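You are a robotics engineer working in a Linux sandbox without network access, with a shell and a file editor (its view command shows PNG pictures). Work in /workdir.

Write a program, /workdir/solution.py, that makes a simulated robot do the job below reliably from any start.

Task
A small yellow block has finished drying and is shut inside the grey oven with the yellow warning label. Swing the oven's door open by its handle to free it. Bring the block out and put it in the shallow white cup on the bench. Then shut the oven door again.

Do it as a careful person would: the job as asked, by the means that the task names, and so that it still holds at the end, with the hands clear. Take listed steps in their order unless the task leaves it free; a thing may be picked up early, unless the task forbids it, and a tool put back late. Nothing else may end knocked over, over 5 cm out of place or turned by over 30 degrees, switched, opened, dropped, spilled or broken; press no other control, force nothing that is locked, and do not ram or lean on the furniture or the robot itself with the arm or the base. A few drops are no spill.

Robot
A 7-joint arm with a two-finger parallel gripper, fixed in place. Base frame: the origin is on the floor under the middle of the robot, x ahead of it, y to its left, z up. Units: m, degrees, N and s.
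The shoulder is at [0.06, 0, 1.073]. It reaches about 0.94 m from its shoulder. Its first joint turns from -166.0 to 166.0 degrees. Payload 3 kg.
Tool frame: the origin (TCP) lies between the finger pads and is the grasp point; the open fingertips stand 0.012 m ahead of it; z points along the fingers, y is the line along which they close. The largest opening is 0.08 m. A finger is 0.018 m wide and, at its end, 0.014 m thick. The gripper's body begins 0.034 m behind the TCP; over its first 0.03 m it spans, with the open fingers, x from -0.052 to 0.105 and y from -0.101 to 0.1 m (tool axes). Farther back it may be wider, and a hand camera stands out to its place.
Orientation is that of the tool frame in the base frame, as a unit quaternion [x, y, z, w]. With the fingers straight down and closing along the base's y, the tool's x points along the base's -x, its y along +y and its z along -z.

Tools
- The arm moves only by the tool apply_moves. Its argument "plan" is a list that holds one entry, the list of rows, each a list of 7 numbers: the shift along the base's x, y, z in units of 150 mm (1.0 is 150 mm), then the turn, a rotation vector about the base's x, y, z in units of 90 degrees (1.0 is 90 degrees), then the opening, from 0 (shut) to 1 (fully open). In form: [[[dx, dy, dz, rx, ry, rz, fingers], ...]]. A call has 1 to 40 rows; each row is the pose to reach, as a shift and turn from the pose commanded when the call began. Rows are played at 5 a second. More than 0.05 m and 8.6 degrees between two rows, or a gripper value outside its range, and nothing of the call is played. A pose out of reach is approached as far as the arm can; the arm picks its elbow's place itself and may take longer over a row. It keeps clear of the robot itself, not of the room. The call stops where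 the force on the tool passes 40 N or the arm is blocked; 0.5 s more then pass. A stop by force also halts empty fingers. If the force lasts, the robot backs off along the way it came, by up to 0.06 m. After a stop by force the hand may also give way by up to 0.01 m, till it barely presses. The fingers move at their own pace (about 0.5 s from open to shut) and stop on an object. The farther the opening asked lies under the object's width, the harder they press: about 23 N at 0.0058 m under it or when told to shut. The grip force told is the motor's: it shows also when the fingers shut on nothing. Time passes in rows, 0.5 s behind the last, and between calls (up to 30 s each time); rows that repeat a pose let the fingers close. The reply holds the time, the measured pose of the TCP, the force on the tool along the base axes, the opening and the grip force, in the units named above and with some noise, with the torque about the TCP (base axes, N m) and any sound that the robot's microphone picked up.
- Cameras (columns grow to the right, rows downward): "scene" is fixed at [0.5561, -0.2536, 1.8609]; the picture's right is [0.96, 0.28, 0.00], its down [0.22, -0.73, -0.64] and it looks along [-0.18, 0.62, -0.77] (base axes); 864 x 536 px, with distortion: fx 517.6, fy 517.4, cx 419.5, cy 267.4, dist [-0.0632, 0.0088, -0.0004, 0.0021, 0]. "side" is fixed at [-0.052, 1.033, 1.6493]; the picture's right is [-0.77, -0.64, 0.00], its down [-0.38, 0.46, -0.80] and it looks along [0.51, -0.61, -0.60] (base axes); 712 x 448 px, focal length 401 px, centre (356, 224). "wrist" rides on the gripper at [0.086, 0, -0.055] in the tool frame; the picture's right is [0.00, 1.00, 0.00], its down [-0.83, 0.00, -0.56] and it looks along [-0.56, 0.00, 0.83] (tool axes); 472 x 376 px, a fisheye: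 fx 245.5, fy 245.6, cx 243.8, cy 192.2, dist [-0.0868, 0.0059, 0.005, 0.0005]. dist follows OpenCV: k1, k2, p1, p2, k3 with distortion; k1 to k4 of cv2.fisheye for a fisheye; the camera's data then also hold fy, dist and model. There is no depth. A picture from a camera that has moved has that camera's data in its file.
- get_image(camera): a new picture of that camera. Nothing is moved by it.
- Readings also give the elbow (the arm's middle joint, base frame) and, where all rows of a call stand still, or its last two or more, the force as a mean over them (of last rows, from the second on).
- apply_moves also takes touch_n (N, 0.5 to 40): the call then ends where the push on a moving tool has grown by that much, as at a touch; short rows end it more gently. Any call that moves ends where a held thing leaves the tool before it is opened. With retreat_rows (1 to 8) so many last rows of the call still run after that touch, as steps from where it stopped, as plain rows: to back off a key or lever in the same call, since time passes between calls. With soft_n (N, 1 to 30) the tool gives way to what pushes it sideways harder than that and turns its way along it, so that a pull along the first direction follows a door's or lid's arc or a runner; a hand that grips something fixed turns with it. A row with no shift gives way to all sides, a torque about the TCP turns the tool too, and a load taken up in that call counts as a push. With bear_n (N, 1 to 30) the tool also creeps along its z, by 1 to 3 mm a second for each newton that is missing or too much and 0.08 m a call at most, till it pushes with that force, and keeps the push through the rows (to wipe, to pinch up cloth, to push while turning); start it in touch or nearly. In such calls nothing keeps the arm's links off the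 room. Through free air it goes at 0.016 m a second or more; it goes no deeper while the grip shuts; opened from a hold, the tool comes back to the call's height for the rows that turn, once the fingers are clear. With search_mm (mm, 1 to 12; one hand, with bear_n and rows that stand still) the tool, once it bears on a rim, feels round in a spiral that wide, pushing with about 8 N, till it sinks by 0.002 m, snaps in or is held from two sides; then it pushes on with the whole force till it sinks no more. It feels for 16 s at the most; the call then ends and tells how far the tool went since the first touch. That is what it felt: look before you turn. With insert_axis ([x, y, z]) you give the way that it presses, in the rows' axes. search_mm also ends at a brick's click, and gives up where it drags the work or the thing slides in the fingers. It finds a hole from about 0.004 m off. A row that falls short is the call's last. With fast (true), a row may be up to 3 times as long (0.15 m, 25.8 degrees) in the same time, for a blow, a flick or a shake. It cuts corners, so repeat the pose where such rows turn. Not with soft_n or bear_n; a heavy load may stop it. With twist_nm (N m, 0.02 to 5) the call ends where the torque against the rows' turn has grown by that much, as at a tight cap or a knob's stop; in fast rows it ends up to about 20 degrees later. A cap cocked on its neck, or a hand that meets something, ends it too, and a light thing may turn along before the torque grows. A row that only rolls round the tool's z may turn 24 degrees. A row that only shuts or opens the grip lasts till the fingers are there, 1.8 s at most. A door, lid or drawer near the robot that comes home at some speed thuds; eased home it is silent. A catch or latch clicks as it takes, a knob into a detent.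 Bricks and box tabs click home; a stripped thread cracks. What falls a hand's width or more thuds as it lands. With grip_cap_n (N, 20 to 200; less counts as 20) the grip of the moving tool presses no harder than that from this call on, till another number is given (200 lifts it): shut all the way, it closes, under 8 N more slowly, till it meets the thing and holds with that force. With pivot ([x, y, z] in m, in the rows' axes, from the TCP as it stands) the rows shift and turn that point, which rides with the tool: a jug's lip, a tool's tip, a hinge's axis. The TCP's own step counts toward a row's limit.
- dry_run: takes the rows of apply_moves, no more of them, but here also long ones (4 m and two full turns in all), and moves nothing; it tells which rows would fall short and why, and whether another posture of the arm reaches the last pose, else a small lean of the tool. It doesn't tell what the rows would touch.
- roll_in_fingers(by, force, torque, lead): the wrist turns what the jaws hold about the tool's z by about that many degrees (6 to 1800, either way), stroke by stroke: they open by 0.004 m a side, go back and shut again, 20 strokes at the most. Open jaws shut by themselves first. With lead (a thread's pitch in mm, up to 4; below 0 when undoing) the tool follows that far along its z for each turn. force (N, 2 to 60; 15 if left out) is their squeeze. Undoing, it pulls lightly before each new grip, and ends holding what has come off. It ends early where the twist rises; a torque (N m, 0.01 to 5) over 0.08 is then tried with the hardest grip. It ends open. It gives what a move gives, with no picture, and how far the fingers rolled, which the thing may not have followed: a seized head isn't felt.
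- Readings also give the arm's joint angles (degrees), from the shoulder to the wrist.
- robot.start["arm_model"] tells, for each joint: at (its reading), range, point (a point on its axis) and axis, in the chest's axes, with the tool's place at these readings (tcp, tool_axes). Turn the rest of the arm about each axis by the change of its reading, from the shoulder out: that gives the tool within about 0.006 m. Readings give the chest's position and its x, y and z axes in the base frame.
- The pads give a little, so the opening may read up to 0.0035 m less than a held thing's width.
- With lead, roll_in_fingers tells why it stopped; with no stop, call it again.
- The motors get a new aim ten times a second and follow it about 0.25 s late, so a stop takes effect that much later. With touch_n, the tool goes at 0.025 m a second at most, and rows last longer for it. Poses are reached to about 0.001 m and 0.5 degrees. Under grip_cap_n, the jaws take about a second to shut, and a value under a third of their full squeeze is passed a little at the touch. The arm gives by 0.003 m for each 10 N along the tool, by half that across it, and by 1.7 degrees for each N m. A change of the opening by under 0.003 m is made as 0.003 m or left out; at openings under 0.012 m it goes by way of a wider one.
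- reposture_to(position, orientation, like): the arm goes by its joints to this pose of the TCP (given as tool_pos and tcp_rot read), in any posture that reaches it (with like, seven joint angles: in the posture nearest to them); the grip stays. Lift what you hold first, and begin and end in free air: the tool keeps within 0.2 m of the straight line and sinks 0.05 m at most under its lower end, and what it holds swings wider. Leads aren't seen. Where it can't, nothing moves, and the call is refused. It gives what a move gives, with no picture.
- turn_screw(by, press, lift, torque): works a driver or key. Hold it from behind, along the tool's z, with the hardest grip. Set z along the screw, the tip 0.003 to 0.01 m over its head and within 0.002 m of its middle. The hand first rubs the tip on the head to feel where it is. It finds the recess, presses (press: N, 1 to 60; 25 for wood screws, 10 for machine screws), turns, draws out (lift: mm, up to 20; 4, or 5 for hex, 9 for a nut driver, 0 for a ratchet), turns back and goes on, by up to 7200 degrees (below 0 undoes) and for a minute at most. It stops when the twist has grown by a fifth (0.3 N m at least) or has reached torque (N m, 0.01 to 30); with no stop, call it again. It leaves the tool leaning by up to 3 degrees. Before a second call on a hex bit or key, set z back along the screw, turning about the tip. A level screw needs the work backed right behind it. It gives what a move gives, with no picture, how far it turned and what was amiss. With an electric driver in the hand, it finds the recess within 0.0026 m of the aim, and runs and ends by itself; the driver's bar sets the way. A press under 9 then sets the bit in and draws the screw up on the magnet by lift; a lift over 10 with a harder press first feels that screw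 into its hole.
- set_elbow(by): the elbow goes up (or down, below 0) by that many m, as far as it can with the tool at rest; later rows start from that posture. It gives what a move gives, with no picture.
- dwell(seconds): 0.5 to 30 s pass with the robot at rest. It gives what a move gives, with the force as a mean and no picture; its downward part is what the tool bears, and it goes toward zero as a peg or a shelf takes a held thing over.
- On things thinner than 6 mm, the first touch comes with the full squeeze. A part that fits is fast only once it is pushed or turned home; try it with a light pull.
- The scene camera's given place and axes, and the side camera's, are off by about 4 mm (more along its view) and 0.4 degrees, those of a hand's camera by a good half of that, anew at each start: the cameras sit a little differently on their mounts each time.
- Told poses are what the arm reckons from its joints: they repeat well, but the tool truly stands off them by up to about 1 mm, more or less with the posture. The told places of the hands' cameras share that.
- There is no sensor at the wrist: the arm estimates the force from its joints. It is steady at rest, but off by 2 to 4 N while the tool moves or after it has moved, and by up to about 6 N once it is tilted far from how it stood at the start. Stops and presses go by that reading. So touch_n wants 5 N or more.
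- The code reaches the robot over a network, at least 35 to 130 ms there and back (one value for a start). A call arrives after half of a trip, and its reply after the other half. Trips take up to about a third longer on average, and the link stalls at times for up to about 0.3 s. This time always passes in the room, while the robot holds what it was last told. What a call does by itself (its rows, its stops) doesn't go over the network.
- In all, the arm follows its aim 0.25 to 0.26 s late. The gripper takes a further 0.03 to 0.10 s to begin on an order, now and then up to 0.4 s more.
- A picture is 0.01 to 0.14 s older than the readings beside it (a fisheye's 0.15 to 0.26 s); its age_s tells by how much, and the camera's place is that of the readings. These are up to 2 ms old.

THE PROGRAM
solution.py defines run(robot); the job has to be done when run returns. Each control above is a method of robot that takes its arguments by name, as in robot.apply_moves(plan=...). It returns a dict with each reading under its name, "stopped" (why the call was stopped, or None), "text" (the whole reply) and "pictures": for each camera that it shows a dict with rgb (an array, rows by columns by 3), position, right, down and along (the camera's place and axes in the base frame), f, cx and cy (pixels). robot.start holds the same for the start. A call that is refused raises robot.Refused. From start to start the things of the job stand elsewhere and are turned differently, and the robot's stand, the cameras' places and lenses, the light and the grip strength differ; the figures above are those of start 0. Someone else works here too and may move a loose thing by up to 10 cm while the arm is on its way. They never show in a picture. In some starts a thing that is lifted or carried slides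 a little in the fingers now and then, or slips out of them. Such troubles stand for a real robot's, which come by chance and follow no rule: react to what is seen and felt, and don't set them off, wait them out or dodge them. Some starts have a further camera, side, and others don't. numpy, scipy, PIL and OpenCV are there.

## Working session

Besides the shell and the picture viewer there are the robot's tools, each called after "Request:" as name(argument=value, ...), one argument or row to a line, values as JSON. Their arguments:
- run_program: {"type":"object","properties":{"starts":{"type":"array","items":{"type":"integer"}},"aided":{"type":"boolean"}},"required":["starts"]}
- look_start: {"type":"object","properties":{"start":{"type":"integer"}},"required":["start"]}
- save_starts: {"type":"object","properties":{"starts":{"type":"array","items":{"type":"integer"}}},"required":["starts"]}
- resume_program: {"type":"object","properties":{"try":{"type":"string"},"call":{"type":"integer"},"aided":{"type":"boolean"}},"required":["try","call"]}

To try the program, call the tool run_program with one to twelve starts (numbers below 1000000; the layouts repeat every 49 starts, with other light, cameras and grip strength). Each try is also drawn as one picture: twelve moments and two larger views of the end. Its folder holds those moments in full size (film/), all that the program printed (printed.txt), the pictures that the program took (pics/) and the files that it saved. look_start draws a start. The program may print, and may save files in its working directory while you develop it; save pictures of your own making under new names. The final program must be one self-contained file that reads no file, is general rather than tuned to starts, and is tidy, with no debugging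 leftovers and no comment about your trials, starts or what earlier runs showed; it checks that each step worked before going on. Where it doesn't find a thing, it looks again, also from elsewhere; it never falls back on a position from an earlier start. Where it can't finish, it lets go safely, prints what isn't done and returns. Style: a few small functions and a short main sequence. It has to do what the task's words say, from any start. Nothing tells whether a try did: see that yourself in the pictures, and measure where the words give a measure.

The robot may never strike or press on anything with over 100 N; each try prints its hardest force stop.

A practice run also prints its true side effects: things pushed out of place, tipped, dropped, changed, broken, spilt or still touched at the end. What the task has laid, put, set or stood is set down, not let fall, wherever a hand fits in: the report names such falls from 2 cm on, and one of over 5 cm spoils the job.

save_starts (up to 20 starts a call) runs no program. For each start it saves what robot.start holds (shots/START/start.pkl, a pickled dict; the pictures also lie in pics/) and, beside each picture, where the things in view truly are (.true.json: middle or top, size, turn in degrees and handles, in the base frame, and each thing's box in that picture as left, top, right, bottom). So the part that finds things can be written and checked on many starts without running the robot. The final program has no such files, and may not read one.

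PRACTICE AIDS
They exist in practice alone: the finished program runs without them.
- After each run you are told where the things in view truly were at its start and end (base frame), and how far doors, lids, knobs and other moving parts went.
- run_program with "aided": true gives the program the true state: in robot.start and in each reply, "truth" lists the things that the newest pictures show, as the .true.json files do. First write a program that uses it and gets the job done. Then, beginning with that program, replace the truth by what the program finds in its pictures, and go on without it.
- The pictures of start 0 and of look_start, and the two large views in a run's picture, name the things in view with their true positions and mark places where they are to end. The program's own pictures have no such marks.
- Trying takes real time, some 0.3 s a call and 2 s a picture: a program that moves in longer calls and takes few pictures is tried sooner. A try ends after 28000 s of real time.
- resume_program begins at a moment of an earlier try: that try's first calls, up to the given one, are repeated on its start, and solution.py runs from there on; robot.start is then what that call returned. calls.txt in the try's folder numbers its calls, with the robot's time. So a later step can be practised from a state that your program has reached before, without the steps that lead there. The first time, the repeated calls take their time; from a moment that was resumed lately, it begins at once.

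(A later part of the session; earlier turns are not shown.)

Request:
run_program(
  starts=[359,362,363,364,365,366,367,368,369,370,371,372],
)

```text
start 359: the program ran to its end; ended at 214 s after 111 calls; force stops 0; side effects: none; picture: runs/053_start359/film.png
truly, at the start (base frame, m): drying oven door middle [0.436, 0.722, 1.073], turned to 0.0 degrees (shut 0.0, open 110.0); glue cup top [0.216, 0.785, 0.804], turned -32.0 degrees
truly, at the end (base frame, m): drying oven door middle [0.436, 0.722, 1.073], turned to -0.0 degrees (shut 0.0, open 110.0); glue block middle [0.216, 0.783, 0.816], turned -98.0 degrees; glue cup top [0.216, 0.785, 0.804], turned -32.0 degrees; small made-up carton front flap middle [0.568, 0.908, 1.554], turned to 100.0 degrees (shut 0.0, open 150.0); small made-up carton middle [0.621, 0.96, 1.47], turned -45.0 degrees
truly, parts that move: drying oven door turns from 0 (shut) to 110 (open) degrees: 0 at the start, 0 to 103.9 on the way, -0 at the end; drying oven power switch turns from -12 (shut) to 12 (open) degrees: -12 at the start, -12 to -12 on the way, -12 at the end; small made-up carton front flap turns from 0 (shut) to 150 (open) degrees: 100 at the start, 100 to 100 on the way, 100 at the end; sample balance side door slides from 0 (shut) to 108 (open) mm: 0 at the start, 0 to 0 on the way, 0 at the end; sample balance tare button slides from 0 (shut) to 2 (open) mm: -0 at the start, -0 to -0 on the way, -0 at the end; small made-up carton left flap turns from 0 (shut) to 150 (open) degrees: 100 at the start, 100 to 100 on the way, 100 at the end; pressure gauge needle turns from 0 (shut) to 270 (open) degrees: -0 at the start, -0 to -0 on the way, -0 at the end; pump button slides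 from 0 (shut) to 3 (open) mm: -0 at the start, -0 to -0 on the way, -0 at the end
The block lies in the cup and the oven is shut.

start 362: the program ran to its end; ended at 431 s after 208 calls; force stops 0; side effects: none; picture: runs/053_start362/film.png
truly, at the start (base frame, m): drying oven door middle [0.869, 0.152, 1.073], turned to 0.0 degrees (shut 0.0, open 110.0); glue cup top [0.734, 0.408, 0.804], turned -107.0 degrees
truly, at the end (base frame, m): drying oven door middle [0.869, 0.152, 1.073], turned to 0.0 degrees (shut 0.0, open 110.0); glue block middle [0.736, 0.408, 0.816], turned -157.0 degrees; glue cup top [0.735, 0.408, 0.804], turned -107.0 degrees; board sample middle [0.688, -0.381, 0.802], turned -91.0 degrees; pressure gauge needle middle [0.826, -0.365, 0.875], turned to -0.0 degrees (shut 0.0, open 270.0); pump button middle [0.844, -0.48, 0.895], slid to -0.0 (shut 0.0, open 0.003); gauge zero button middle [0.844, -0.54, 0.895], slid to -0.0 (shut 0.0, open 0.003); board sample middle [0.688, -0.58, 0.802], turned -90.0 degrees; board sample middle [0.688, -0.18, 0.802], turned -90.0 degrees; board strength tester power switch middle [0.842, -0.605, 0.894], turned to -12.0 degrees (shut -12.0, open 12.0); sample clamp ring middle [0.988, -0.48, 1.042], slid to 0.0 (shut 0.0, open 0.042); sample clamp lever middle [1.025, -0.48, 1.232], turned to 0.0 degrees (shut 0.0, open 80.0)
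truly, parts that move: drying oven door turns from 0 (shut) to 110 (open) degrees: 0 at the start, 0 to 104.5 on the way, 0 at the end; small made-up carton front flap turns from 0 (shut) to 150 (open) degrees: 100 at the start, 100 to 100 on the way, 100 at the end; drying oven power switch turns from -12 (shut) to 12 (open) degrees: -12 at the start, -12 to -12 on the way, -12 at the end; sample balance side door slides from 0 (shut) to 108 (open) mm: 0 at the start, 0 to 0 on the way, 0 at the end; sample balance tare button slides from 0 (shut) to 2 (open) mm: -0 at the start, -0 to -0 on the way, -0 at the end; pressure gauge needle turns from 0 (shut) to 270 (open) degrees: -0 at the start, -0 to -0 on the way, -0 at the end; sample clamp lever turns from 0 (shut) to 80 (open) degrees: 0 at the start, 0 to 0 on the way, 0 at the end; sample clamp ring slides from 0 (shut) to 42 (open) mm: 0 at the start, 0 to 0 on the way, 0 at the end
The block lies in the cup and the oven is shut.

start 363: the program ran to its end; ended at 289 s after 152 calls; force stops 0; side effects: none; picture: runs/053_start363/film.png
truly, at the start (base frame, m): drying oven door middle [0.248, 0.718, 1.073], turned to 0.0 degrees (shut 0.0, open 110.0); glue cup top [0.049, 0.604, 0.804], turned 148.0 degrees
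truly, at the end (base frame, m): drying oven door middle [0.248, 0.718, 1.073], turned to -0.0 degrees (shut 0.0, open 110.0); glue block middle [0.05, 0.609, 0.816], turned -157.0 degrees; glue cup top [0.05, 0.605, 0.804], turned 148.0 degrees; small made-up carton front flap middle [0.21, 0.944, 1.554], turned to 100.0 degrees (shut 0.0, open 150.0); small made-up carton middle [0.21, 1.018, 1.47], turned 0.0 degrees
truly, parts that move: drying oven door turns from 0 (shut) to 110 (open) degrees: 0 at the start, 0 to 86.1 on the way, -0 at the end; small made-up carton front flap turns from 0 (shut) to 150 (open) degrees: 100 at the start, 100 to 100 on the way, 100 at the end; drying oven power switch turns from -12 (shut) to 12 (open) degrees: -12 at the start, -12 to -12 on the way, -12 at the end; small made-up carton right flap turns from 0 (shut) to 150 (open) degrees: 100 at the start, 100 to 100 on the way, 100 at the end; sample balance side door slides from 0 (shut) to 108 (open) mm: 0 at the start, 0 to 0 on the way, 0 at the end; sample balance tare button slides from 0 (shut) to 2 (open) mm: -0 at the start, -0 to -0 on the way, -0 at the end; drying oven wall switch turns from -12 (shut) to 12 (open) degrees: 12 at the start, 12 to 12 on the way, 12 at the end; pressure gauge needle turns from 0 (shut) to 270 (open) degrees: -0 at the start, -0 to -0 on the way, -0 at the end
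Trouble with the block: the block is not where it was
The block lies in the cup and the oven is shut.

start 364: the program ran to its end; ended at 260 s after 135 calls; force stops 0; side effects: none; picture: runs/053_start364/film.png
truly, at the start (base frame, m): drying oven door middle [0.613, 0.262, 1.073], turned to 0.0 degrees (shut 0.0, open 110.0); glue cup top [0.218, 0.41, 0.804], turned -115.0 degrees
truly, at the end (base frame, m): drying oven door middle [0.613, 0.262, 1.073], turned to -0.0 degrees (shut 0.0, open 110.0); glue block middle [0.221, 0.41, 0.816], turned -37.0 degrees; glue cup top [0.218, 0.41, 0.804], turned -115.0 degrees; small made-up carton front flap middle [0.745, 0.448, 1.554], turned to 100.0 degrees (shut 0.0, open 150.0); small made-up carton middle [0.798, 0.501, 1.47], turned -45.0 degrees; drying oven power switch middle [0.511, 0.37, 0.864], turned to -12.0 degrees (shut -12.0, open 12.0)
truly, parts that move: drying oven door turns from 0 (shut) to 110 (open) degrees: 0 at the start, 0 to 94.3 on the way, -0 at the end; small made-up carton front flap turns from 0 (shut) to 150 (open) degrees: 100 at the start, 100 to 100 on the way, 100 at the end; small made-up carton left flap turns from 0 (shut) to 150 (open) degrees: 100 at the start, 100 to 100 on the way, 100 at the end; drying oven power switch turns from -12 (shut) to 12 (open) degrees: -12 at the start, -12 to -12 on the way, -12 at the end; sample balance side door slides from 0 (shut) to 108 (open) mm: 0 at the start, 0 to 0 on the way, 0 at the end; sample balance tare button slides from 0 (shut) to 2 (open) mm: -0 at the start, -0 to -0 on the way, -0 at the end; meter switch turns from -12 (shut) to 12 (open) degrees: -12 at the start, -12 to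 -12 on the way, -12 at the end
The block lies in the cup and the oven is shut.

start 365: the program ran to its end; ended at 219 s after 115 calls; force stops 0; side effects: none; picture: runs/053_start365/film.png
truly, at the start (base frame, m): drying oven door middle [0.819, 0.152, 1.073], turned to 0.0 degrees (shut 0.0, open 110.0); glue cup top [0.62, 0.547, 0.804], turned 94.0 degrees
truly, at the end (base frame, m): drying oven door middle [0.819, 0.152, 1.073], turned to -0.0 degrees (shut 0.0, open 110.0); glue block middle [0.622, 0.547, 0.816], turned 45.0 degrees; glue cup top [0.62, 0.547, 0.804], turned 94.0 degrees; small made-up carton front flap middle [1.044, 0.19, 1.554], turned to 100.0 degrees (shut 0.0, open 150.0); small made-up carton middle [1.118, 0.19, 1.47], turned -90.0 degrees; drying oven power switch middle [0.823, 0.3, 0.864], turned to -12.0 degrees (shut -12.0, open 12.0)
truly, parts that move: drying oven door turns from 0 (shut) to 110 (open) degrees: 0 at the start, 0 to 105.6 on the way, -0 at the end; small made-up carton front flap turns from 0 (shut) to 150 (open) degrees: 100 at the start, 100 to 100 on the way, 100 at the end; drying oven power switch turns from -12 (shut) to 12 (open) degrees: -12 at the start, -12 to -12 on the way, -12 at the end; sample balance side door slides from 0 (shut) to 108 (open) mm: 0 at the start, 0 to 0 on the way, 0 at the end; sample balance tare button slides from 0 (shut) to 2 (open) mm: -0 at the start, -0 to -0 on the way, -0 at the end; sample clamp lever turns from 0 (shut) to 80 (open) degrees: 0 at the start, 0 to 0 on the way, 0 at the end
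The block lies in the cup and the oven is shut.

start 366: the program ran to its end; ended at 222 s after 113 calls; force stops 0; side effects: none; picture: runs/053_start366/film.png
truly, at the start (base frame, m): drying oven door middle [0.769, 0.202, 1.073], turned to 0.0 degrees (shut 0.0, open 110.0); glue cup top [0.533, 0.663, 0.804], turned -172.0 degrees
truly, at the end (base frame, m): drying oven door middle [0.769, 0.202, 1.073], turned to -0.0 degrees (shut 0.0, open 110.0); glue block middle [0.531, 0.658, 0.816], turned -116.0 degrees; glue cup top [0.533, 0.663, 0.804], turned -172.0 degrees; small made-up carton middle [1.068, 0.24, 1.47], turned -90.0 degrees; drying oven power switch middle [0.773, 0.35, 0.864], turned to -12.0 degrees (shut -12.0, open 12.0)
truly, parts that move: drying oven door turns from 0 (shut) to 110 (open) degrees: 0 at the start, 0 to 103.9 on the way, -0 at the end; drying oven power switch turns from -12 (shut) to 12 (open) degrees: -12 at the start, -12 to -12 on the way, -12 at the end; sample balance side door slides from 0 (shut) to 108 (open) mm: 0 at the start, 0 to 0 on the way, 0 at the end; sample balance tare button slides from 0 (shut) to 2 (open) mm: -0 at the start, -0 to -0 on the way, -0 at the end; reject carton front flap turns from 0 (shut) to 150 (open) degrees: 140 at the start, 140 to 140 on the way, 140 at the end
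The block lies in the cup and the oven is shut.

start 367: the program ran to its end; ended at 260 s after 132 calls; force stops 0; side effects: none; picture: runs/053_start367/film.png
truly, at the start (base frame, m): drying oven door middle [0.819, 0.152, 1.073], turned to 0.0 degrees (shut 0.0, open 110.0); glue cup top [0.676, 0.412, 0.804], turned 95.0 degrees
truly, at the end (base frame, m): drying oven door middle [0.819, 0.152, 1.073], turned to -0.0 degrees (shut 0.0, open 110.0); glue block middle [0.682, 0.409, 0.816], turned -122.0 degrees; glue cup top [0.679, 0.409, 0.804], turned 97.0 degrees; drying oven power switch middle [0.823, 0.3, 0.864], turned to -12.0 degrees (shut -12.0, open 12.0)
truly, parts that move: drying oven door turns from 0 (shut) to 110 (open) degrees: 0 at the start, 0 to 104.9 on the way, -0 at the end; drying oven power switch turns from -12 (shut) to 12 (open) degrees: -12 at the start, -12 to -12 on the way, -12 at the end; sample balance side door slides from 0 (shut) to 108 (open) mm: 0 at the start, 0 to 0 on the way, 0 at the end; sample balance tare button slides from 0 (shut) to 2 (open) mm: -0 at the start, -0 to -0 on the way, -0 at the end; meter switch turns from -12 (shut) to 12 (open) degrees: -12 at the start, -12 to -12 on the way, -12 at the end
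The block lies in the cup and the oven is shut.

start 368: the program ran to its end; ended at 447 s after 213 calls; force stops 0; side effects: none; picture: runs/053_start368/film.png
truly, at the start (base frame, m): drying oven door middle [0.869, 0.102, 1.073], turned to 0.0 degrees (shut 0.0, open 110.0); glue cup top [0.795, 0.286, 0.804], turned 83.0 degrees
truly, at the end (base frame, m): drying oven door middle [0.869, 0.102, 1.073], turned to 0.0 degrees (shut 0.0, open 110.0); glue block middle [0.794, 0.285, 0.816], turned -158.0 degrees; glue cup top [0.795, 0.286, 0.804], turned 83.0 degrees; board sample middle [0.688, -0.431, 0.802], turned -90.0 degrees; pressure gauge needle middle [0.826, -0.415, 0.875], turned to -0.0 degrees (shut 0.0, open 270.0); pump button middle [0.844, -0.53, 0.895], slid to -0.0 (shut 0.0, open 0.003); board sample middle [0.688, -0.23, 0.802], turned -90.0 degrees; board sample middle [0.688, -0.63, 0.802], turned -90.0 degrees; sample clamp ring middle [0.988, -0.53, 1.042], slid to 0.0 (shut 0.0, open 0.042); sample clamp lever middle [1.025, -0.53, 1.232], turned to 0.0 degrees (shut 0.0, open 80.0)
truly, parts that move: drying oven door turns from 0 (shut) to 110 (open) degrees: 0 at the start, 0 to 105.2 on the way, 0 at the end; small made-up carton front flap turns from 0 (shut) to 150 (open) degrees: 100 at the start, 100 to 100 on the way, 100 at the end; drying oven power switch turns from -12 (shut) to 12 (open) degrees: -12 at the start, -12 to -12 on the way, -12 at the end; small made-up carton right flap turns from 0 (shut) to 150 (open) degrees: 100 at the start, 100 to 100 on the way, 100 at the end; sample balance side door slides from 0 (shut) to 108 (open) mm: 0 at the start, 0 to 0 on the way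, 0 at the end; sample balance tare button slides from 0 (shut) to 2 (open) mm: -0 at the start, -0 to -0 on the way, -0 at the end; small made-up carton left flap turns from 0 (shut) to 150 (open) degrees: 100 at the start, 100 to 100 on the way, 100 at the end; drying oven wall switch turns from -12 (shut) to 12 (open) degrees: 12 at the start, 12 to 12 on the way, 12 at the end
The block lies in the cup and the oven is shut.

start 369: the program ran to its end; ended at 341 s after 181 calls; force stops 0; side effects: none; picture: runs/053_start369/film.png
truly, at the start (base frame, m): drying oven door middle [0.819, 0.102, 1.073], turned to 0.0 degrees (shut 0.0, open 110.0); glue cup top [0.631, 0.682, 0.804], turned -128.0 degrees
truly, at the end (base frame, m): drying oven door middle [0.819, 0.102, 1.073], turned to -0.0 degrees (shut 0.0, open 110.0); glue block middle [0.633, 0.681, 0.816], turned -146.0 degrees; glue cup top [0.631, 0.682, 0.804], turned -128.0 degrees; small made-up carton front flap middle [1.044, 0.14, 1.554], turned to 100.0 degrees (shut 0.0, open 150.0); small made-up carton middle [1.118, 0.14, 1.47], turned -90.0 degrees; drying oven power switch middle [0.823, 0.25, 0.864], turned to -12.0 degrees (shut -12.0, open 12.0)
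truly, parts that move: drying oven door turns from 0 (shut) to 110 (open) degrees: 0 at the start, 0 to 104.5 on the way, -0 at the end; small made-up carton front flap turns from 0 (shut) to 150 (open) degrees: 100 at the start, 100 to 100 on the way, 100 at the end; drying oven power switch turns from -12 (shut) to 12 (open) degrees: -12 at the start, -12 to -12 on the way, -12 at the end; sample balance side door slides from 0 (shut) to 108 (open) mm: 0 at the start, 0 to 0 on the way, 0 at the end; sample balance tare button slides from 0 (shut) to 2 (open) mm: -0 at the start, -0 to -0 on the way, -0 at the end; sample clamp lever turns from 0 (shut) to 80 (open) degrees: 0 at the start, 0 to 0 on the way, 0 at the end; meter switch turns from -12 (shut) to 12 (open) degrees: -12 at the start, -12 to -12 on the way, -12 at the end; small made-up carton right flap turns from 0 (shut) to 150 (open) degrees: 100 at the start, 100 to 100 on the way, 100 at the end
Trouble with the block: the arm was stopped on its way: stopped in row 10: the held thing left the tool; the commanded pose is now the measured one
The block has slipped from the fingers.
Trouble with the block: the arm was stopped on its way: stopped in row 6: the held thing left the tool; the commanded pose is now the measured one
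The block has slipped from the fingers.
Trouble with the block: the arm was stopped on its way: stopped in row 4: the held thing left the tool; the commanded pose is now the measured one
The block has slipped from the fingers.
The block lies in the cup and the oven is shut.

start 370: the program ran to its end; ended at 351 s after 164 calls; force stops 0; side effects: none; picture: runs/053_start370/film.png
truly, at the start (base frame, m): drying oven door middle [0.769, 0.102, 1.073], turned to 0.0 degrees (shut 0.0, open 110.0); glue cup top [0.625, 0.443, 0.804], turned -44.0 degrees
truly, at the end (base frame, m): drying oven door middle [0.769, 0.102, 1.073], turned to 0.0 degrees (shut 0.0, open 110.0); glue block middle [0.625, 0.442, 0.816], turned -63.0 degrees; glue cup top [0.625, 0.443, 0.804], turned -44.0 degrees; small made-up carton front flap middle [0.994, 0.14, 1.554], turned to 100.0 degrees (shut 0.0, open 150.0); small made-up carton middle [1.068, 0.14, 1.47], turned -90.0 degrees; drying oven power switch middle [0.773, 0.25, 0.864], turned to -12.0 degrees (shut -12.0, open 12.0)
truly, parts that move: drying oven door turns from 0 (shut) to 110 (open) degrees: 0 at the start, 0 to 104.2 on the way, 0 at the end; small made-up carton front flap turns from 0 (shut) to 150 (open) degrees: 100 at the start, 100 to 100 on the way, 100 at the end; drying oven power switch turns from -12 (shut) to 12 (open) degrees: -12 at the start, -12 to -12 on the way, -12 at the end; sample balance side door slides from 0 (shut) to 108 (open) mm: 0 at the start, 0 to 0 on the way, 0 at the end; sample balance tare button slides from 0 (shut) to 2 (open) mm: -0 at the start, -0 to -0 on the way, -0 at the end; drying oven wall switch turns from -12 (shut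) to 12 (open) degrees: 12 at the start, 12 to 12 on the way, 12 at the end
Trouble with the block: the arm was stopped on its way: stopped in row 9: the held thing left the tool; the commanded pose is now the measured one
The block has slipped from the fingers.
The block lies in the cup and the oven is shut.

start 371: the program ran to its end; ended at 278 s after 148 calls; force stops 0; side effects: none; picture: runs/053_start371/film.png
truly, at the start (base frame, m): drying oven door middle [0.506, 0.722, 1.073], turned to 0.0 degrees (shut 0.0, open 110.0); glue cup top [0.218, 0.771, 0.804], turned -55.0 degrees
truly, at the end (base frame, m): drying oven door middle [0.506, 0.722, 1.073], turned to 0.0 degrees (shut 0.0, open 110.0); glue block middle [0.217, 0.771, 0.816], turned -17.0 degrees; glue cup top [0.217, 0.771, 0.804], turned -55.0 degrees; small made-up carton front flap middle [0.639, 0.908, 1.554], turned to 100.0 degrees (shut 0.0, open 150.0); small made-up carton middle [0.691, 0.96, 1.47], turned -45.0 degrees; drying oven power switch middle [0.405, 0.829, 0.864], turned to -12.0 degrees (shut -12.0, open 12.0)
truly, parts that move: drying oven door turns from 0 (shut) to 110 (open) degrees: 0 at the start, 0 to 105.4 on the way, 0 at the end; small made-up carton front flap turns from 0 (shut) to 150 (open) degrees: 100 at the start, 100 to 100 on the way, 100 at the end; drying oven power switch turns from -12 (shut) to 12 (open) degrees: -12 at the start, -12 to -12 on the way, -12 at the end; small made-up carton right flap turns from 0 (shut) to 150 (open) degrees: 100 at the start, 100 to 100 on the way, 100 at the end; sample balance side door slides from 0 (shut) to 108 (open) mm: 0 at the start, 0 to 0 on the way, 0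 at the end; sample balance tare button slides from 0 (shut) to 2 (open) mm: -0 at the start, -0 to -0 on the way, -0 at the end
Trouble with the block: the block is not where it was
Trouble with the block: the arm was stopped on its way: the held thing left the tool; the commanded pose is now the measured one
The block has slipped from the fingers.
The block lies in the cup and the oven is shut.

start 372: the program ran to its end; ended at 452 s after 220 calls; force stops 0; side effects: none; picture: runs/053_start372/film.png
truly, at the start (base frame, m): drying oven door middle [0.651, -0.506, 1.073], turned to 0.0 degrees (shut 0.0, open 110.0); glue cup top [0.85, -0.243, 0.804], turned 39.0 degrees
truly, at the end (base frame, m): drying oven door middle [0.651, -0.506, 1.073], turned to 0.0 degrees (shut 0.0, open 110.0); glue block middle [0.849, -0.25, 0.816], turned 23.0 degrees; glue cup top [0.851, -0.246, 0.804], turned 40.0 degrees; board sample middle [0.146, -0.756, 0.802], turned -135.0 degrees; pressure gauge needle middle [0.256, -0.842, 0.875], turned to -0.0 degrees (shut 0.0, open 270.0); pump button middle [0.187, -0.936, 0.895], slid to -0.0 (shut 0.0, open 0.003); gauge zero button middle [0.144, -0.979, 0.895], slid to -0.0 (shut 0.0, open 0.003); board sample middle [0.288, -0.614, 0.802], turned -135.0 degrees; board sample middle [0.006, -0.897, 0.802], turned -135.0 degrees; sample clamp ring middle [0.288, -1.038, 1.042], slid to 0.0 (shut 0.0, open 0.042); sample clamp lever middle [0.315, -1.064, 1.232], turned to 0.0 degrees (shut 0.0, open 80.0)
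truly, parts that move: drying oven door turns from 0 (shut) to 110 (open) degrees: 0 at the start, 0 to 105.9 on the way, 0 at the end; small made-up carton front flap turns from 0 (shut) to 150 (open) degrees: 100 at the start, 100 to 100 on the way, 100 at the end; drying oven power switch turns from -12 (shut) to 12 (open) degrees: -12 at the start, -12 to -12 on the way, -12 at the end; small made-up carton right flap turns from 0 (shut) to 150 (open) degrees: 100 at the start, 100 to 100 on the way, 100 at the end; sample balance side door slides from 0 (shut) to 108 (open) mm: 0 at the start, 0 to 0 on the way, 0 at the end; sample balance tare button slides from 0 (shut) to 2 (open) mm: -0 at the start, -0 to -0 on the way, -0 at the end; pressure gauge needle turns from 0 (shut) to 270 (open) degrees: -0 at the start, -0 to -0 on the way, -0 at the end; drying oven wall switch turns from -12 (shut) to 12 (open) degrees: 12 at the start, 12 to 12 on the way, 12 at the end
The block lies in the cup and the oven is shut.
```

```bash
cd /workdir; cat src/*.py > solution.py; cat > dev/unused.py <<'E'
import ast,collections,re
src=open('/workdir/solution.py').read();t=ast.parse(src)
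loads=collections.Counter()
for n in ast.walk(t):
    if isinstance(n,ast.Name) and isinstance(n.ctx,ast.Load): loads[n.id]+=1
    if isinstance(n,ast.Attribute) and isinstance(n.ctx,ast.Load): loads['.'+n.attr]+=1
for n in t.body:
    names=[]
    if isinstance(n,(ast.FunctionDef,ast.ClassDef)): names=[n.name]
    elif isinstance(n,ast.Assign): names=[m.id for tg in n.targets for m in ast.walk(tg) if isinstance(m,ast.Name)]
    elif isinstance(n,(ast.Import,ast.ImportFrom)): names=[(a.asname or a.name) for a in n.names]
    for x in names:
        if not loads[x]: print('unused global',x)
    if isinstance(n,ast.ClassDef):
        for f in n.body:
            if isinstance(f,ast.FunctionDef) and not f.name.startswith('__') and not loads['.'+f.name]: print('unused method',f.name)
for n in ast.walk(t):
    if isinstance(n,ast.Attribute) and isinstance(n.ctx,ast.Store) and not loads['.'+n.attr]: print('unused attr',n.attr)
    if isinstance(n,ast.FunctionDef):
        l={m.id for m in ast.walk(n) if isinstance(m,ast.Name) and isinstance(m.ctx,ast.Load)}
        s={m.id for m in ast.walk(n) if isinstance(m,ast.Name) and isinstance(m.ctx,ast.Store)}|{a.arg for a in n.args.args}
        u=s-l-{'_','self'}
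        if u: print('unused local',n.name,u)
        if n.end_lineno-n.lineno>27: print('long',n.name,n.end_lineno-n.lineno)
L=src.split('\n')
print(len(L),'lines; longest',max(map(len,L)),[i+1 for i,l in enumerate(L) if len(l)>120])
print([i+1 for i,l in enumerate(L) if l.rstrip()!=l], re.findall(r'\n{4,}',src))
print([ (i+1,l) for i,l in enumerate(L) if re.search(r'\bopen\(|truth|pickle|start \d|trial|debug|TODO',l)])
E
python dev/unused.py; grep -n -B3 "^# ------" solution.py | cut -c1-100
```

```text
unused global run
long plan_transfer 30
1403 lines; longest 119 []
[] []
[]
14-from scipy.optimize import least_squares
15-from scipy.spatial.transform import Rotation
16-
17:# ---------------------------------------------------------------- sizes of the things
--
51-STAND = ([((0, 0, -0.6), (0, 0, -0.56), 0.25), ((-0.22, 0.16, -0.4), (-0.22, 0.16, 0.42), 0.035)]
52-         + [((-0.195, y, 0.467), (-0.195, y, 0.467), 0.068) for y in (0.11, 0.16, 0.21)])
53-
54:# ---------------------------------------------------------------- the arm's model
--
308-        return self.path_cost(self.reach(joints[None], path[:1], 4), path[None])[0] < FORBIDDEN
309-
310-
311:# ---------------------------------------------------------------- planning
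--
548-    return Task("take the card", [sides], draw)
549-
550-
551:# ---------------------------------------------------------------- seeing
--
804-    return None
805-
806-
807:# ---------------------------------------------------------------- moving
--
935-        return self.view()
936-
937-
938:# ---------------------------------------------------------------- finding things
--
1027-    raise Trouble("the cardboard sample is nowhere to be seen")
1028-
1029-
1030:# ---------------------------------------------------------------- the door
--
1076-    swing_door(arm, (1.5, 1.5), (0, 3))
1077-
1078-
1079:# ---------------------------------------------------------------- sliding things on the bench
--
1116-    raise Trouble("the cardboard sample does not slide")
1117-
1118-
1119:# ---------------------------------------------------------------- drawing the block within rea
--
1198-                arm.nudge([-0.002, 0, 0])
1199-
1200-
1201:# ---------------------------------------------------------------- the block
--
1316-    raise Trouble("the block has not been seen in the cup")
1317-
1318-
1319:# ---------------------------------------------------------------- tidying up
--
1368-    raise Trouble("it does not lie as it did")
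1369-
1370-
1371:# ---------------------------------------------------------------- the job
```

Request:
run_program(
  starts=[373,374,375,376,377,378,379,380,381,382,383,384],
)

```text
start 373: the program ran to its end; ended at 232 s after 125 calls; force stops 0; side effects: none; picture: runs/054_start373/film.png
truly, at the start (base frame, m): drying oven door middle [0.248, 0.619, 1.073], turned to 0.0 degrees (shut 0.0, open 110.0); glue cup top [-0.003, 0.532, 0.804], turned 115.0 degrees
truly, at the end (base frame, m): drying oven door middle [0.248, 0.619, 1.073], turned to -0.0 degrees (shut 0.0, open 110.0); glue block middle [-0.005, 0.529, 0.816], turned -109.0 degrees; glue cup top [-0.003, 0.532, 0.804], turned 115.0 degrees; small made-up carton front flap middle [0.21, 0.844, 1.554], turned to 100.0 degrees (shut 0.0, open 150.0); small made-up carton middle [0.21, 0.918, 1.47], turned 0.0 degrees; drying oven power switch middle [0.1, 0.623, 0.864], turned to -12.0 degrees (shut -12.0, open 12.0)
truly, parts that move: drying oven door turns from 0 (shut) to 110 (open) degrees: 0 at the start, 0 to 91.3 on the way, -0 at the end; small made-up carton front flap turns from 0 (shut) to 150 (open) degrees: 100 at the start, 100 to 100 on the way, 100 at the end; drying oven power switch turns from -12 (shut) to 12 (open) degrees: -12 at the start, -12 to -12 on the way, -12 at the end; small made-up carton right flap turns from 0 (shut) to 150 (open) degrees: 100 at the start, 100 to 100 on the way, 100 at the end; sample balance side door slides from 0 (shut) to 108 (open) mm: 0 at the start, 0 to 0 on the way, 0 at the end; sample balance tare button slides from 0 (shut) to 2 (open) mm: -0 at the start, -0 to -0 on the way, -0 at the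 end; drying oven wall switch turns from -12 (shut) to 12 (open) degrees: 12 at the start, 12 to 12 on the way, 12 at the end
The block lies in the cup and the oven is shut.

start 374: the program ran to its end; ended at 269 s after 131 calls; force stops 0; side effects: none; picture: runs/054_start374/film.png
truly, at the start (base frame, m): drying oven door middle [0.769, 0.152, 1.073], turned to 0.0 degrees (shut 0.0, open 110.0); glue cup top [0.668, 0.276, 0.804], turned 145.0 degrees
truly, at the end (base frame, m): drying oven door middle [0.769, 0.152, 1.073], turned to -0.0 degrees (shut 0.0, open 110.0); glue block middle [0.671, 0.276, 0.816], turned 48.0 degrees; glue cup top [0.668, 0.276, 0.804], turned 145.0 degrees; small made-up carton front flap middle [0.994, 0.19, 1.554], turned to 100.0 degrees (shut 0.0, open 150.0); small made-up carton middle [1.068, 0.19, 1.47], turned -90.0 degrees; drying oven power switch middle [0.773, 0.3, 0.864], turned to -12.0 degrees (shut -12.0, open 12.0)
truly, parts that move: drying oven door turns from 0 (shut) to 110 (open) degrees: 0 at the start, 0 to 104.8 on the way, -0 at the end; small made-up carton front flap turns from 0 (shut) to 150 (open) degrees: 100 at the start, 100 to 100 on the way, 100 at the end; drying oven power switch turns from -12 (shut) to 12 (open) degrees: -12 at the start, -12 to -12 on the way, -12 at the end; sample balance side door slides from 0 (shut) to 108 (open) mm: 0 at the start, 0 to 0 on the way, 0 at the end; sample balance tare button slides from 0 (shut) to 2 (open) mm: -0 at the start, -0 to -0 on the way, -0 at the end; sample clamp lever turns from 0 (shut) to 80 (open) degrees: 0 at the start, 0 to 0 on the way, 0 at the end; small made-up carton right flap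 turns from 0 (shut) to 150 (open) degrees: 100 at the start, 100 to 100 on the way, 100 at the end; drying oven wall switch turns from -12 (shut) to 12 (open) degrees: 12 at the start, 12 to 12 on the way, 12 at the end
The block lies in the cup and the oven is shut.

start 375: the program ran to its end; ended at 940 s after 372 calls; force stops 0; side effects: none; picture: runs/054_start375/film.png
truly, at the start (base frame, m): drying oven door middle [0.819, 0.152, 1.073], turned to 0.0 degrees (shut 0.0, open 110.0); glue cup top [0.715, 0.455, 0.804], turned -91.0 degrees
truly, at the end (base frame, m): drying oven door middle [0.605, -0.108, 1.073], turned to 104.8 degrees (shut 0.0, open 110.0); glue cup top [0.715, 0.455, 0.804], turned -91.0 degrees; board sample middle [0.637, -0.379, 0.802], turned -90.0 degrees; pressure gauge needle middle [0.776, -0.365, 0.875], turned to -0.0 degrees (shut 0.0, open 270.0); pump button middle [0.794, -0.48, 0.895], slid to -0.0 (shut 0.0, open 0.003); gauge zero button middle [0.794, -0.54, 0.895], slid to -0.0 (shut 0.0, open 0.003); board sample middle [0.638, -0.18, 0.802], turned -90.0 degrees; board sample middle [0.638, -0.58, 0.802], turned -90.0 degrees; sample clamp ring middle [0.938, -0.48, 1.042], slid to 0.0 (shut 0.0, open 0.042); sample clamp lever middle [0.975, -0.48, 1.232], turned to 0.0 degrees (shut 0.0, open 80.0)
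truly, parts that move: drying oven door turns from 0 (shut) to 110 (open) degrees: 0 at the start, 0 to 104.8 on the way, 104.8 at the end; drying oven power switch turns from -12 (shut) to 12 (open) degrees: -12 at the start, -12 to -12 on the way, -12 at the end; sample balance side door slides from 0 (shut) to 108 (open) mm: 0 at the start, 0 to 0 on the way, 0 at the end; sample balance tare button slides from 0 (shut) to 2 (open) mm: -0 at the start, -0 to -0 on the way, -0 at the end; pressure gauge needle turns from 0 (shut) to 270 (open) degrees: -0 at the start, -0 to -0 on the way, -0 at the end; sample clamp lever turns from 0 (shut) to 80 (open) degrees: 0 at the start, 0 to 0 on the way, 0 at the end; sample clamp ring slides from 0 (shut) to 42 (open) mm: 0 at the start, 0 to 0 on the way, 0 at the end; pump button slides from 0 (shut) to 3 (open) mm: -0 at the start, -0 to -0 on the way, -0 at the end
Trouble with the block: the arm was stopped on its way: the held thing left the tool; the commanded pose is now the measured one
Trouble with the block: there is no clear way to take the card
Trouble with the block: there is no clear way to take the card
Trouble with the block: there is no clear way to take the card
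Trouble with the block: there is no clear way to take the card
Trouble with the block: there is no clear way to take the card
Trouble with the block: there is no clear way to take the card
Trouble with the block: there is no clear way to take the card
Trouble with the block: there is no clear way to take the card
Trouble with the block: there is no clear way to take the card
Trouble with the block: there is no clear way to take the card
Trouble with the block: there is no clear way to take the card
Not done: put the block into the cup, shut the door (the block has not been seen in the cup).

start 376: the program ran to its end; ended at 231 s after 123 calls; force stops 0; side effects: none; picture: runs/054_start376/film.png
truly, at the start (base frame, m): drying oven door middle [0.769, 0.152, 1.073], turned to 0.0 degrees (shut 0.0, open 110.0); glue cup top [0.628, 0.541, 0.804], turned -70.0 degrees
truly, at the end (base frame, m): drying oven door middle [0.769, 0.152, 1.073], turned to -0.0 degrees (shut 0.0, open 110.0); glue block middle [0.626, 0.537, 0.816], turned 73.0 degrees; glue cup top [0.628, 0.541, 0.804], turned -70.0 degrees; small made-up carton front flap middle [0.994, 0.19, 1.554], turned to 100.0 degrees (shut 0.0, open 150.0); small made-up carton middle [1.068, 0.19, 1.47], turned -90.0 degrees; drying oven power switch middle [0.773, 0.3, 0.864], turned to -12.0 degrees (shut -12.0, open 12.0)
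truly, parts that move: drying oven door turns from 0 (shut) to 110 (open) degrees: 0 at the start, 0 to 104.2 on the way, -0 at the end; small made-up carton front flap turns from 0 (shut) to 150 (open) degrees: 100 at the start, 100 to 100 on the way, 100 at the end; drying oven power switch turns from -12 (shut) to 12 (open) degrees: -12 at the start, -12 to -12 on the way, -12 at the end; small made-up carton right flap turns from 0 (shut) to 150 (open) degrees: 100 at the start, 100 to 100 on the way, 100 at the end; sample balance side door slides from 0 (shut) to 108 (open) mm: 0 at the start, 0 to 0 on the way, 0 at the end; sample balance tare button slides from 0 (shut) to 2 (open) mm: -0 at the start, -0 to -0 on the way, -0 at the end
The block lies in the cup and the oven is shut.

start 377: the program ran to its end; ended at 294 s after 157 calls; force stops 0; side effects: none; picture: runs/054_start377/film.png
truly, at the start (base frame, m): drying oven door middle [0.348, 0.519, 1.073], turned to 0.0 degrees (shut 0.0, open 110.0); glue cup top [0.016, 0.591, 0.804], turned 129.0 degrees
truly, at the end (base frame, m): drying oven door middle [0.348, 0.519, 1.073], turned to -0.0 degrees (shut 0.0, open 110.0); glue block middle [0.017, 0.591, 0.816], turned -41.0 degrees; glue cup top [0.016, 0.591, 0.804], turned 128.0 degrees; small made-up carton front flap middle [0.31, 0.744, 1.554], turned to 100.0 degrees (shut 0.0, open 150.0); small made-up carton middle [0.31, 0.818, 1.47], turned 0.0 degrees; drying oven power switch middle [0.2, 0.523, 0.864], turned to -12.0 degrees (shut -12.0, open 12.0)
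truly, parts that move: drying oven door turns from 0 (shut) to 110 (open) degrees: 0 at the start, 0 to 82.4 on the way, -0 at the end; small made-up carton front flap turns from 0 (shut) to 150 (open) degrees: 100 at the start, 100 to 100 on the way, 100 at the end; drying oven power switch turns from -12 (shut) to 12 (open) degrees: -12 at the start, -12 to -12 on the way, -12 at the end; sample balance side door slides from 0 (shut) to 108 (open) mm: 0 at the start, 0 to 0 on the way, 0 at the end; sample balance tare button slides from 0 (shut) to 2 (open) mm: -0 at the start, -0 to -0 on the way, -0 at the end; drying oven wall switch turns from -12 (shut) to 12 (open) degrees: 12 at the start, 12 to 12 on the way, 12 at the end; reject carton right flap turns from 0 (shut) to 150 (open) degrees: 140 at the start, 140 to 140 on the way, 140 at the end
Trouble with the block: the arm was stopped on its way: stopped in row 10: the held thing left the tool; the commanded pose is now the measured one
The block has slipped from the fingers.
The block lies in the cup and the oven is shut.

start 378: the program ran to its end; ended at 286 s after 149 calls; force stops 0; side effects: none; picture: runs/054_start378/film.png
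truly, at the start (base frame, m): drying oven door middle [0.398, 0.669, 1.073], turned to 0.0 degrees (shut 0.0, open 110.0); glue cup top [0.111, 0.65, 0.804], turned 85.0 degrees
truly, at the end (base frame, m): drying oven door middle [0.398, 0.669, 1.073], turned to -0.0 degrees (shut 0.0, open 110.0); glue block middle [0.111, 0.649, 0.816], turned -108.0 degrees; glue cup top [0.111, 0.65, 0.804], turned 85.0 degrees; small made-up carton front flap middle [0.36, 0.894, 1.554], turned to 100.0 degrees (shut 0.0, open 150.0); small made-up carton middle [0.36, 0.968, 1.47], turned 0.0 degrees; drying oven power switch middle [0.25, 0.673, 0.864], turned to -12.0 degrees (shut -12.0, open 12.0)
truly, parts that move: drying oven door turns from 0 (shut) to 110 (open) degrees: 0 at the start, 0 to 79.8 on the way, -0 at the end; small made-up carton front flap turns from 0 (shut) to 150 (open) degrees: 100 at the start, 100 to 100 on the way, 100 at the end; drying oven power switch turns from -12 (shut) to 12 (open) degrees: -12 at the start, -12 to -12 on the way, -12 at the end; sample balance side door slides from 0 (shut) to 108 (open) mm: 0 at the start, 0 to 0 on the way, 0 at the end; sample balance tare button slides from 0 (shut) to 2 (open) mm: -0 at the start, -0 to -0 on the way, -0 at the end; small made-up carton right flap turns from 0 (shut) to 150 (open) degrees: 100 at the start, 100 to 100 on the way, 100 at the end; small made-up carton left flap turns from 0 (shut) to 150 (open) degrees: 100 at the start, 100 to 100 on the way, 100 at the end
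Trouble with the block: the block is not where it was
The block lies in the cup and the oven is shut.

start 379: the program ran to its end; ended at 230 s after 119 calls; force stops 0; side effects: none; picture: runs/054_start379/film.png
truly, at the start (base frame, m): drying oven door middle [0.719, 0.252, 1.073], turned to 0.0 degrees (shut 0.0, open 110.0); glue cup top [0.598, 0.451, 0.804], turned 171.0 degrees
truly, at the end (base frame, m): drying oven door middle [0.719, 0.252, 1.073], turned to -0.0 degrees (shut 0.0, open 110.0); glue block middle [0.604, 0.455, 0.816], turned 64.0 degrees; glue cup top [0.598, 0.451, 0.804], turned 171.0 degrees; small made-up carton front flap middle [0.944, 0.29, 1.554], turned to 100.0 degrees (shut 0.0, open 150.0); small made-up carton middle [1.018, 0.29, 1.47], turned -90.0 degrees; drying oven power switch middle [0.723, 0.4, 0.864], turned to -12.0 degrees (shut -12.0, open 12.0)
truly, parts that move: drying oven door turns from 0 (shut) to 110 (open) degrees: 0 at the start, 0 to 105.4 on the way, -0 at the end; small made-up carton front flap turns from 0 (shut) to 150 (open) degrees: 100 at the start, 100 to 100 on the way, 100 at the end; drying oven power switch turns from -12 (shut) to 12 (open) degrees: -12 at the start, -12 to -12 on the way, -12 at the end; sample balance side door slides from 0 (shut) to 108 (open) mm: 0 at the start, 0 to 0 on the way, 0 at the end; sample balance tare button slides from 0 (shut) to 2 (open) mm: -0 at the start, -0 to -0 on the way, -0 at the end; sample clamp lever turns from 0 (shut) to 80 (open) degrees: 0 at the start, 0 to 0 on the way, 0 at the end
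The block lies in the cup and the oven is shut.

start 380: the program ran to its end; ended at 984 s after 524 calls; force stops 0; side effects: sample on the floor; sample was pushed out of place; picture: runs/054_start380/film.png
truly, at the start (base frame, m): drying oven door middle [0.869, 0.102, 1.073], turned to 0.0 degrees (shut 0.0, open 110.0); glue cup top [0.663, 0.422, 0.804], turned 8.0 degrees
truly, at the end (base frame, m): drying oven door middle [0.869, 0.102, 1.073], turned to -0.0 degrees (shut 0.0, open 110.0); glue block middle [0.675, 0.42, 0.816], turned 21.0 degrees; glue cup top [0.664, 0.418, 0.804], turned 10.0 degrees; pressure gauge needle middle [0.826, -0.415, 0.875], turned to -0.0 degrees (shut 0.0, open 270.0); pump button middle [0.844, -0.53, 0.895], slid to -0.0 (shut 0.0, open 0.003); board sample middle [0.688, -0.23, 0.802], turned -90.0 degrees; gauge zero button middle [0.844, -0.59, 0.895], slid to -0.0 (shut 0.0, open 0.003); sample clamp ring middle [0.988, -0.53, 1.042], slid to 0.0 (shut 0.0, open 0.042); board sample middle [0.688, -0.63, 0.802], turned -90.0 degrees; board strength tester power switch middle [0.842, -0.655, 0.894], turned to -12.0 degrees (shut -12.0, open 12.0); sample clamp lever middle [1.025, -0.53, 1.232], turned to 0.0 degrees (shut 0.0, open 80.0)
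truly, parts that move: drying oven door turns from 0 (shut) to 110 (open) degrees: 0 at the start, 0 to 104.2 on the way, -0 at the end; small made-up carton front flap turns from 0 (shut) to 150 (open) degrees: 100 at the start, 100 to 100 on the way, 100 at the end; drying oven power switch turns from -12 (shut) to 12 (open) degrees: -12 at the start, -12 to -12 on the way, -12 at the end; small made-up carton right flap turns from 0 (shut) to 150 (open) degrees: 100 at the start, 100 to 100 on the way, 100 at the end; sample balance side door slides from 0 (shut) to 108 (open) mm: 0 at the start, 0 to 0 on the way, 0 at the end; sample balance tare button slides from 0 (shut) to 2 (open) mm: -0 at the start, -0 to -0 on the way, -0 at the end; sample clamp lever turns from 0 (shut) to 80 (open) degrees: 0 at the start, 0 to 0 on the way, 0 at the end; pump button slides from 0 (shut) to 3 (open) mm: -0 at the start, -0 to -0 on the way, -0 at the end
Trouble with the block: the arm was stopped on its way: the held thing left the tool; the commanded pose is now the measured one
The block lies in the cup and the oven is shut.
Trouble with the cardboard sample: the arm was stopped on its way: the held thing left the tool; the commanded pose is now the measured one
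Trouble with the cardboard sample: the cardboard sample is nowhere to be seen
Trouble with the cardboard sample: the cardboard sample is nowhere to be seen
Trouble with the cardboard sample: the cardboard sample is nowhere to be seen
Trouble with the cardboard sample: the cardboard sample is nowhere to be seen
Trouble with the cardboard sample: the cardboard sample is nowhere to be seen
Trouble with the cardboard sample: the cardboard sample is nowhere to be seen
Trouble with the cardboard sample: the cardboard sample is nowhere to be seen
Trouble with the cardboard sample: the cardboard sample is nowhere to be seen
Trouble with the cardboard sample: the cardboard sample is nowhere to be seen
Trouble with the cardboard sample: the cardboard sample is nowhere to be seen
Trouble with the cardboard sample: the cardboard sample is nowhere to be seen
Not done: put the cardboard sample back (it does not lie as it did).

start 381: the program ran to its end; ended at 265 s after 135 calls; force stops 0; side effects: none; picture: runs/054_start381/film.png
truly, at the start (base frame, m): drying oven door middle [0.769, 0.102, 1.073], turned to 0.0 degrees (shut 0.0, open 110.0); glue cup top [0.661, 0.366, 0.804], turned -171.0 degrees
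truly, at the end (base frame, m): drying oven door middle [0.769, 0.102, 1.073], turned to -0.0 degrees (shut 0.0, open 110.0); glue block middle [0.66, 0.365, 0.816], turned -21.0 degrees; glue cup top [0.661, 0.366, 0.804], turned -171.0 degrees; small made-up carton front flap middle [0.994, 0.14, 1.554], turned to 100.0 degrees (shut 0.0, open 150.0); small made-up carton middle [1.068, 0.14, 1.47], turned -90.0 degrees; drying oven power switch middle [0.773, 0.25, 0.864], turned to -12.0 degrees (shut -12.0, open 12.0)
truly, parts that move: drying oven door turns from 0 (shut) to 110 (open) degrees: 0 at the start, 0 to 105.7 on the way, -0 at the end; small made-up carton front flap turns from 0 (shut) to 150 (open) degrees: 100 at the start, 100 to 100 on the way, 100 at the end; drying oven power switch turns from -12 (shut) to 12 (open) degrees: -12 at the start, -12 to -12 on the way, -12 at the end; small made-up carton right flap turns from 0 (shut) to 150 (open) degrees: 100 at the start, 100 to 100 on the way, 100 at the end; sample balance side door slides from 0 (shut) to 108 (open) mm: 0 at the start, 0 to 0 on the way, 0 at the end; sample balance tare button slides from 0 (shut) to 2 (open) mm: -0 at the start, -0 to -0 on the way, -0 at the end; sample clamp lever turns from 0 (shut) to 80 (open) degrees: 0 at the start, 0 to 0 on the way, 0 at the end; pressure gauge needle turns from 0 (shut) to 270 (open) degrees: -0 at the start, -0 to -0 on the way, -0 at the end
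The block lies in the cup and the oven is shut.

start 382: the program ran to its end; ended at 248 s after 128 calls; force stops 0; side effects: none; picture: runs/054_start382/film.png
truly, at the start (base frame, m): drying oven door middle [0.718, -0.148, 1.073], turned to 0.0 degrees (shut 0.0, open 110.0); glue cup top [0.857, 0.136, 0.804], turned 32.0 degrees
truly, at the end (base frame, m): drying oven door middle [0.718, -0.148, 1.073], turned to -0.0 degrees (shut 0.0, open 110.0); glue block middle [0.86, 0.134, 0.816], turned 119.0 degrees; glue cup top [0.857, 0.136, 0.804], turned 32.0 degrees; small made-up carton middle [1.018, -0.11, 1.47], turned -90.0 degrees; drying oven power switch middle [0.723, 0.0, 0.864], turned to -12.0 degrees (shut -12.0, open 12.0)
truly, parts that move: drying oven door turns from 0 (shut) to 110 (open) degrees: 0 at the start, 0 to 96.4 on the way, -0 at the end; drying oven power switch turns from -12 (shut) to 12 (open) degrees: -12 at the start, -12 to -12 on the way, -12 at the end; sample balance side door slides from 0 (shut) to 108 (open) mm: 0 at the start, 0 to 0 on the way, 0 at the end; sample balance tare button slides from 0 (shut) to 2 (open) mm: -0 at the start, -0 to -0 on the way, -0 at the end; drying oven wall switch turns from -12 (shut) to 12 (open) degrees: 12 at the start, 12 to 12 on the way, 12 at the end; reject carton right flap turns from 0 (shut) to 150 (open) degrees: 140 at the start, 140 to 140 on the way, 140 at the end
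The block lies in the cup and the oven is shut.

start 383: the program ran to its end; ended at 300 s after 156 calls; force stops 0; side effects: none; picture: runs/054_start383/film.png
truly, at the start (base frame, m): drying oven door middle [0.768, -0.198, 1.073], turned to 0.0 degrees (shut 0.0, open 110.0); glue cup top [0.81, 0.118, 0.804], turned -134.0 degrees
truly, at the end (base frame, m): drying oven door middle [0.768, -0.198, 1.073], turned to -0.0 degrees (shut 0.0, open 110.0); glue block middle [0.806, 0.12, 0.816], turned -44.0 degrees; glue cup top [0.81, 0.118, 0.804], turned -134.0 degrees; small made-up carton front flap middle [0.994, -0.16, 1.554], turned to 100.0 degrees (shut 0.0, open 150.0); small made-up carton middle [1.068, -0.16, 1.47], turned -90.0 degrees
truly, parts that move: drying oven door turns from 0 (shut) to 110 (open) degrees: 0 at the start, 0 to 84.9 on the way, -0 at the end; small made-up carton front flap turns from 0 (shut) to 150 (open) degrees: 100 at the start, 100 to 100 on the way, 100 at the end; drying oven power switch turns from -12 (shut) to 12 (open) degrees: -12 at the start, -12 to -12 on the way, -12 at the end; small made-up carton left flap turns from 0 (shut) to 150 (open) degrees: 100 at the start, 100 to 100 on the way, 100 at the end; sample balance side door slides from 0 (shut) to 108 (open) mm: 0 at the start, 0 to 0 on the way, 0 at the end; sample balance tare button slides from 0 (shut) to 2 (open) mm: -0 at the start, -0 to -0 on the way, -0 at the end; small made-up carton right flap turns from 0 (shut) to 150 (open) degrees: 100 at the start, 100 to 100 on the way, 100 at the end
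Trouble with the block: the arm was stopped on its way: the held thing left the tool; the commanded pose is now the measured one
The block has slipped from the fingers.
The block lies in the cup and the oven is shut.

start 384: the program ran to its end; ended at 263 s after 134 calls; force stops 0; side effects: none; picture: runs/054_start384/film.png
truly, at the start (base frame, m): drying oven door middle [0.769, 0.152, 1.073], turned to 0.0 degrees (shut 0.0, open 110.0); glue cup top [0.529, 0.335, 0.804], turned -10.0 degrees
truly, at the end (base frame, m): drying oven door middle [0.769, 0.152, 1.073], turned to -0.0 degrees (shut 0.0, open 110.0); glue block middle [0.528, 0.338, 0.816], turned 157.0 degrees; glue cup top [0.529, 0.335, 0.804], turned -10.0 degrees; small made-up carton middle [1.068, 0.19, 1.47], turned -90.0 degrees; drying oven power switch middle [0.773, 0.3, 0.864], turned to -12.0 degrees (shut -12.0, open 12.0)
truly, parts that move: drying oven door turns from 0 (shut) to 110 (open) degrees: 0 at the start, 0 to 104.3 on the way, -0 at the end; drying oven power switch turns from -12 (shut) to 12 (open) degrees: -12 at the start, -12 to -12 on the way, -12 at the end; sample balance side door slides from 0 (shut) to 108 (open) mm: 0 at the start, 0 to 0 on the way, 0 at the end; sample balance tare button slides from 0 (shut) to 2 (open) mm: -0 at the start, -0 to -0 on the way, -0 at the end; sample clamp lever turns from 0 (shut) to 80 (open) degrees: 0 at the start, 0 to 0 on the way, 0 at the end; drying oven wall switch turns from -12 (shut) to 12 (open) degrees: 12 at the start, 12 to 12 on the way, 12 at the end
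The block lies in the cup and the oven is shut.
```

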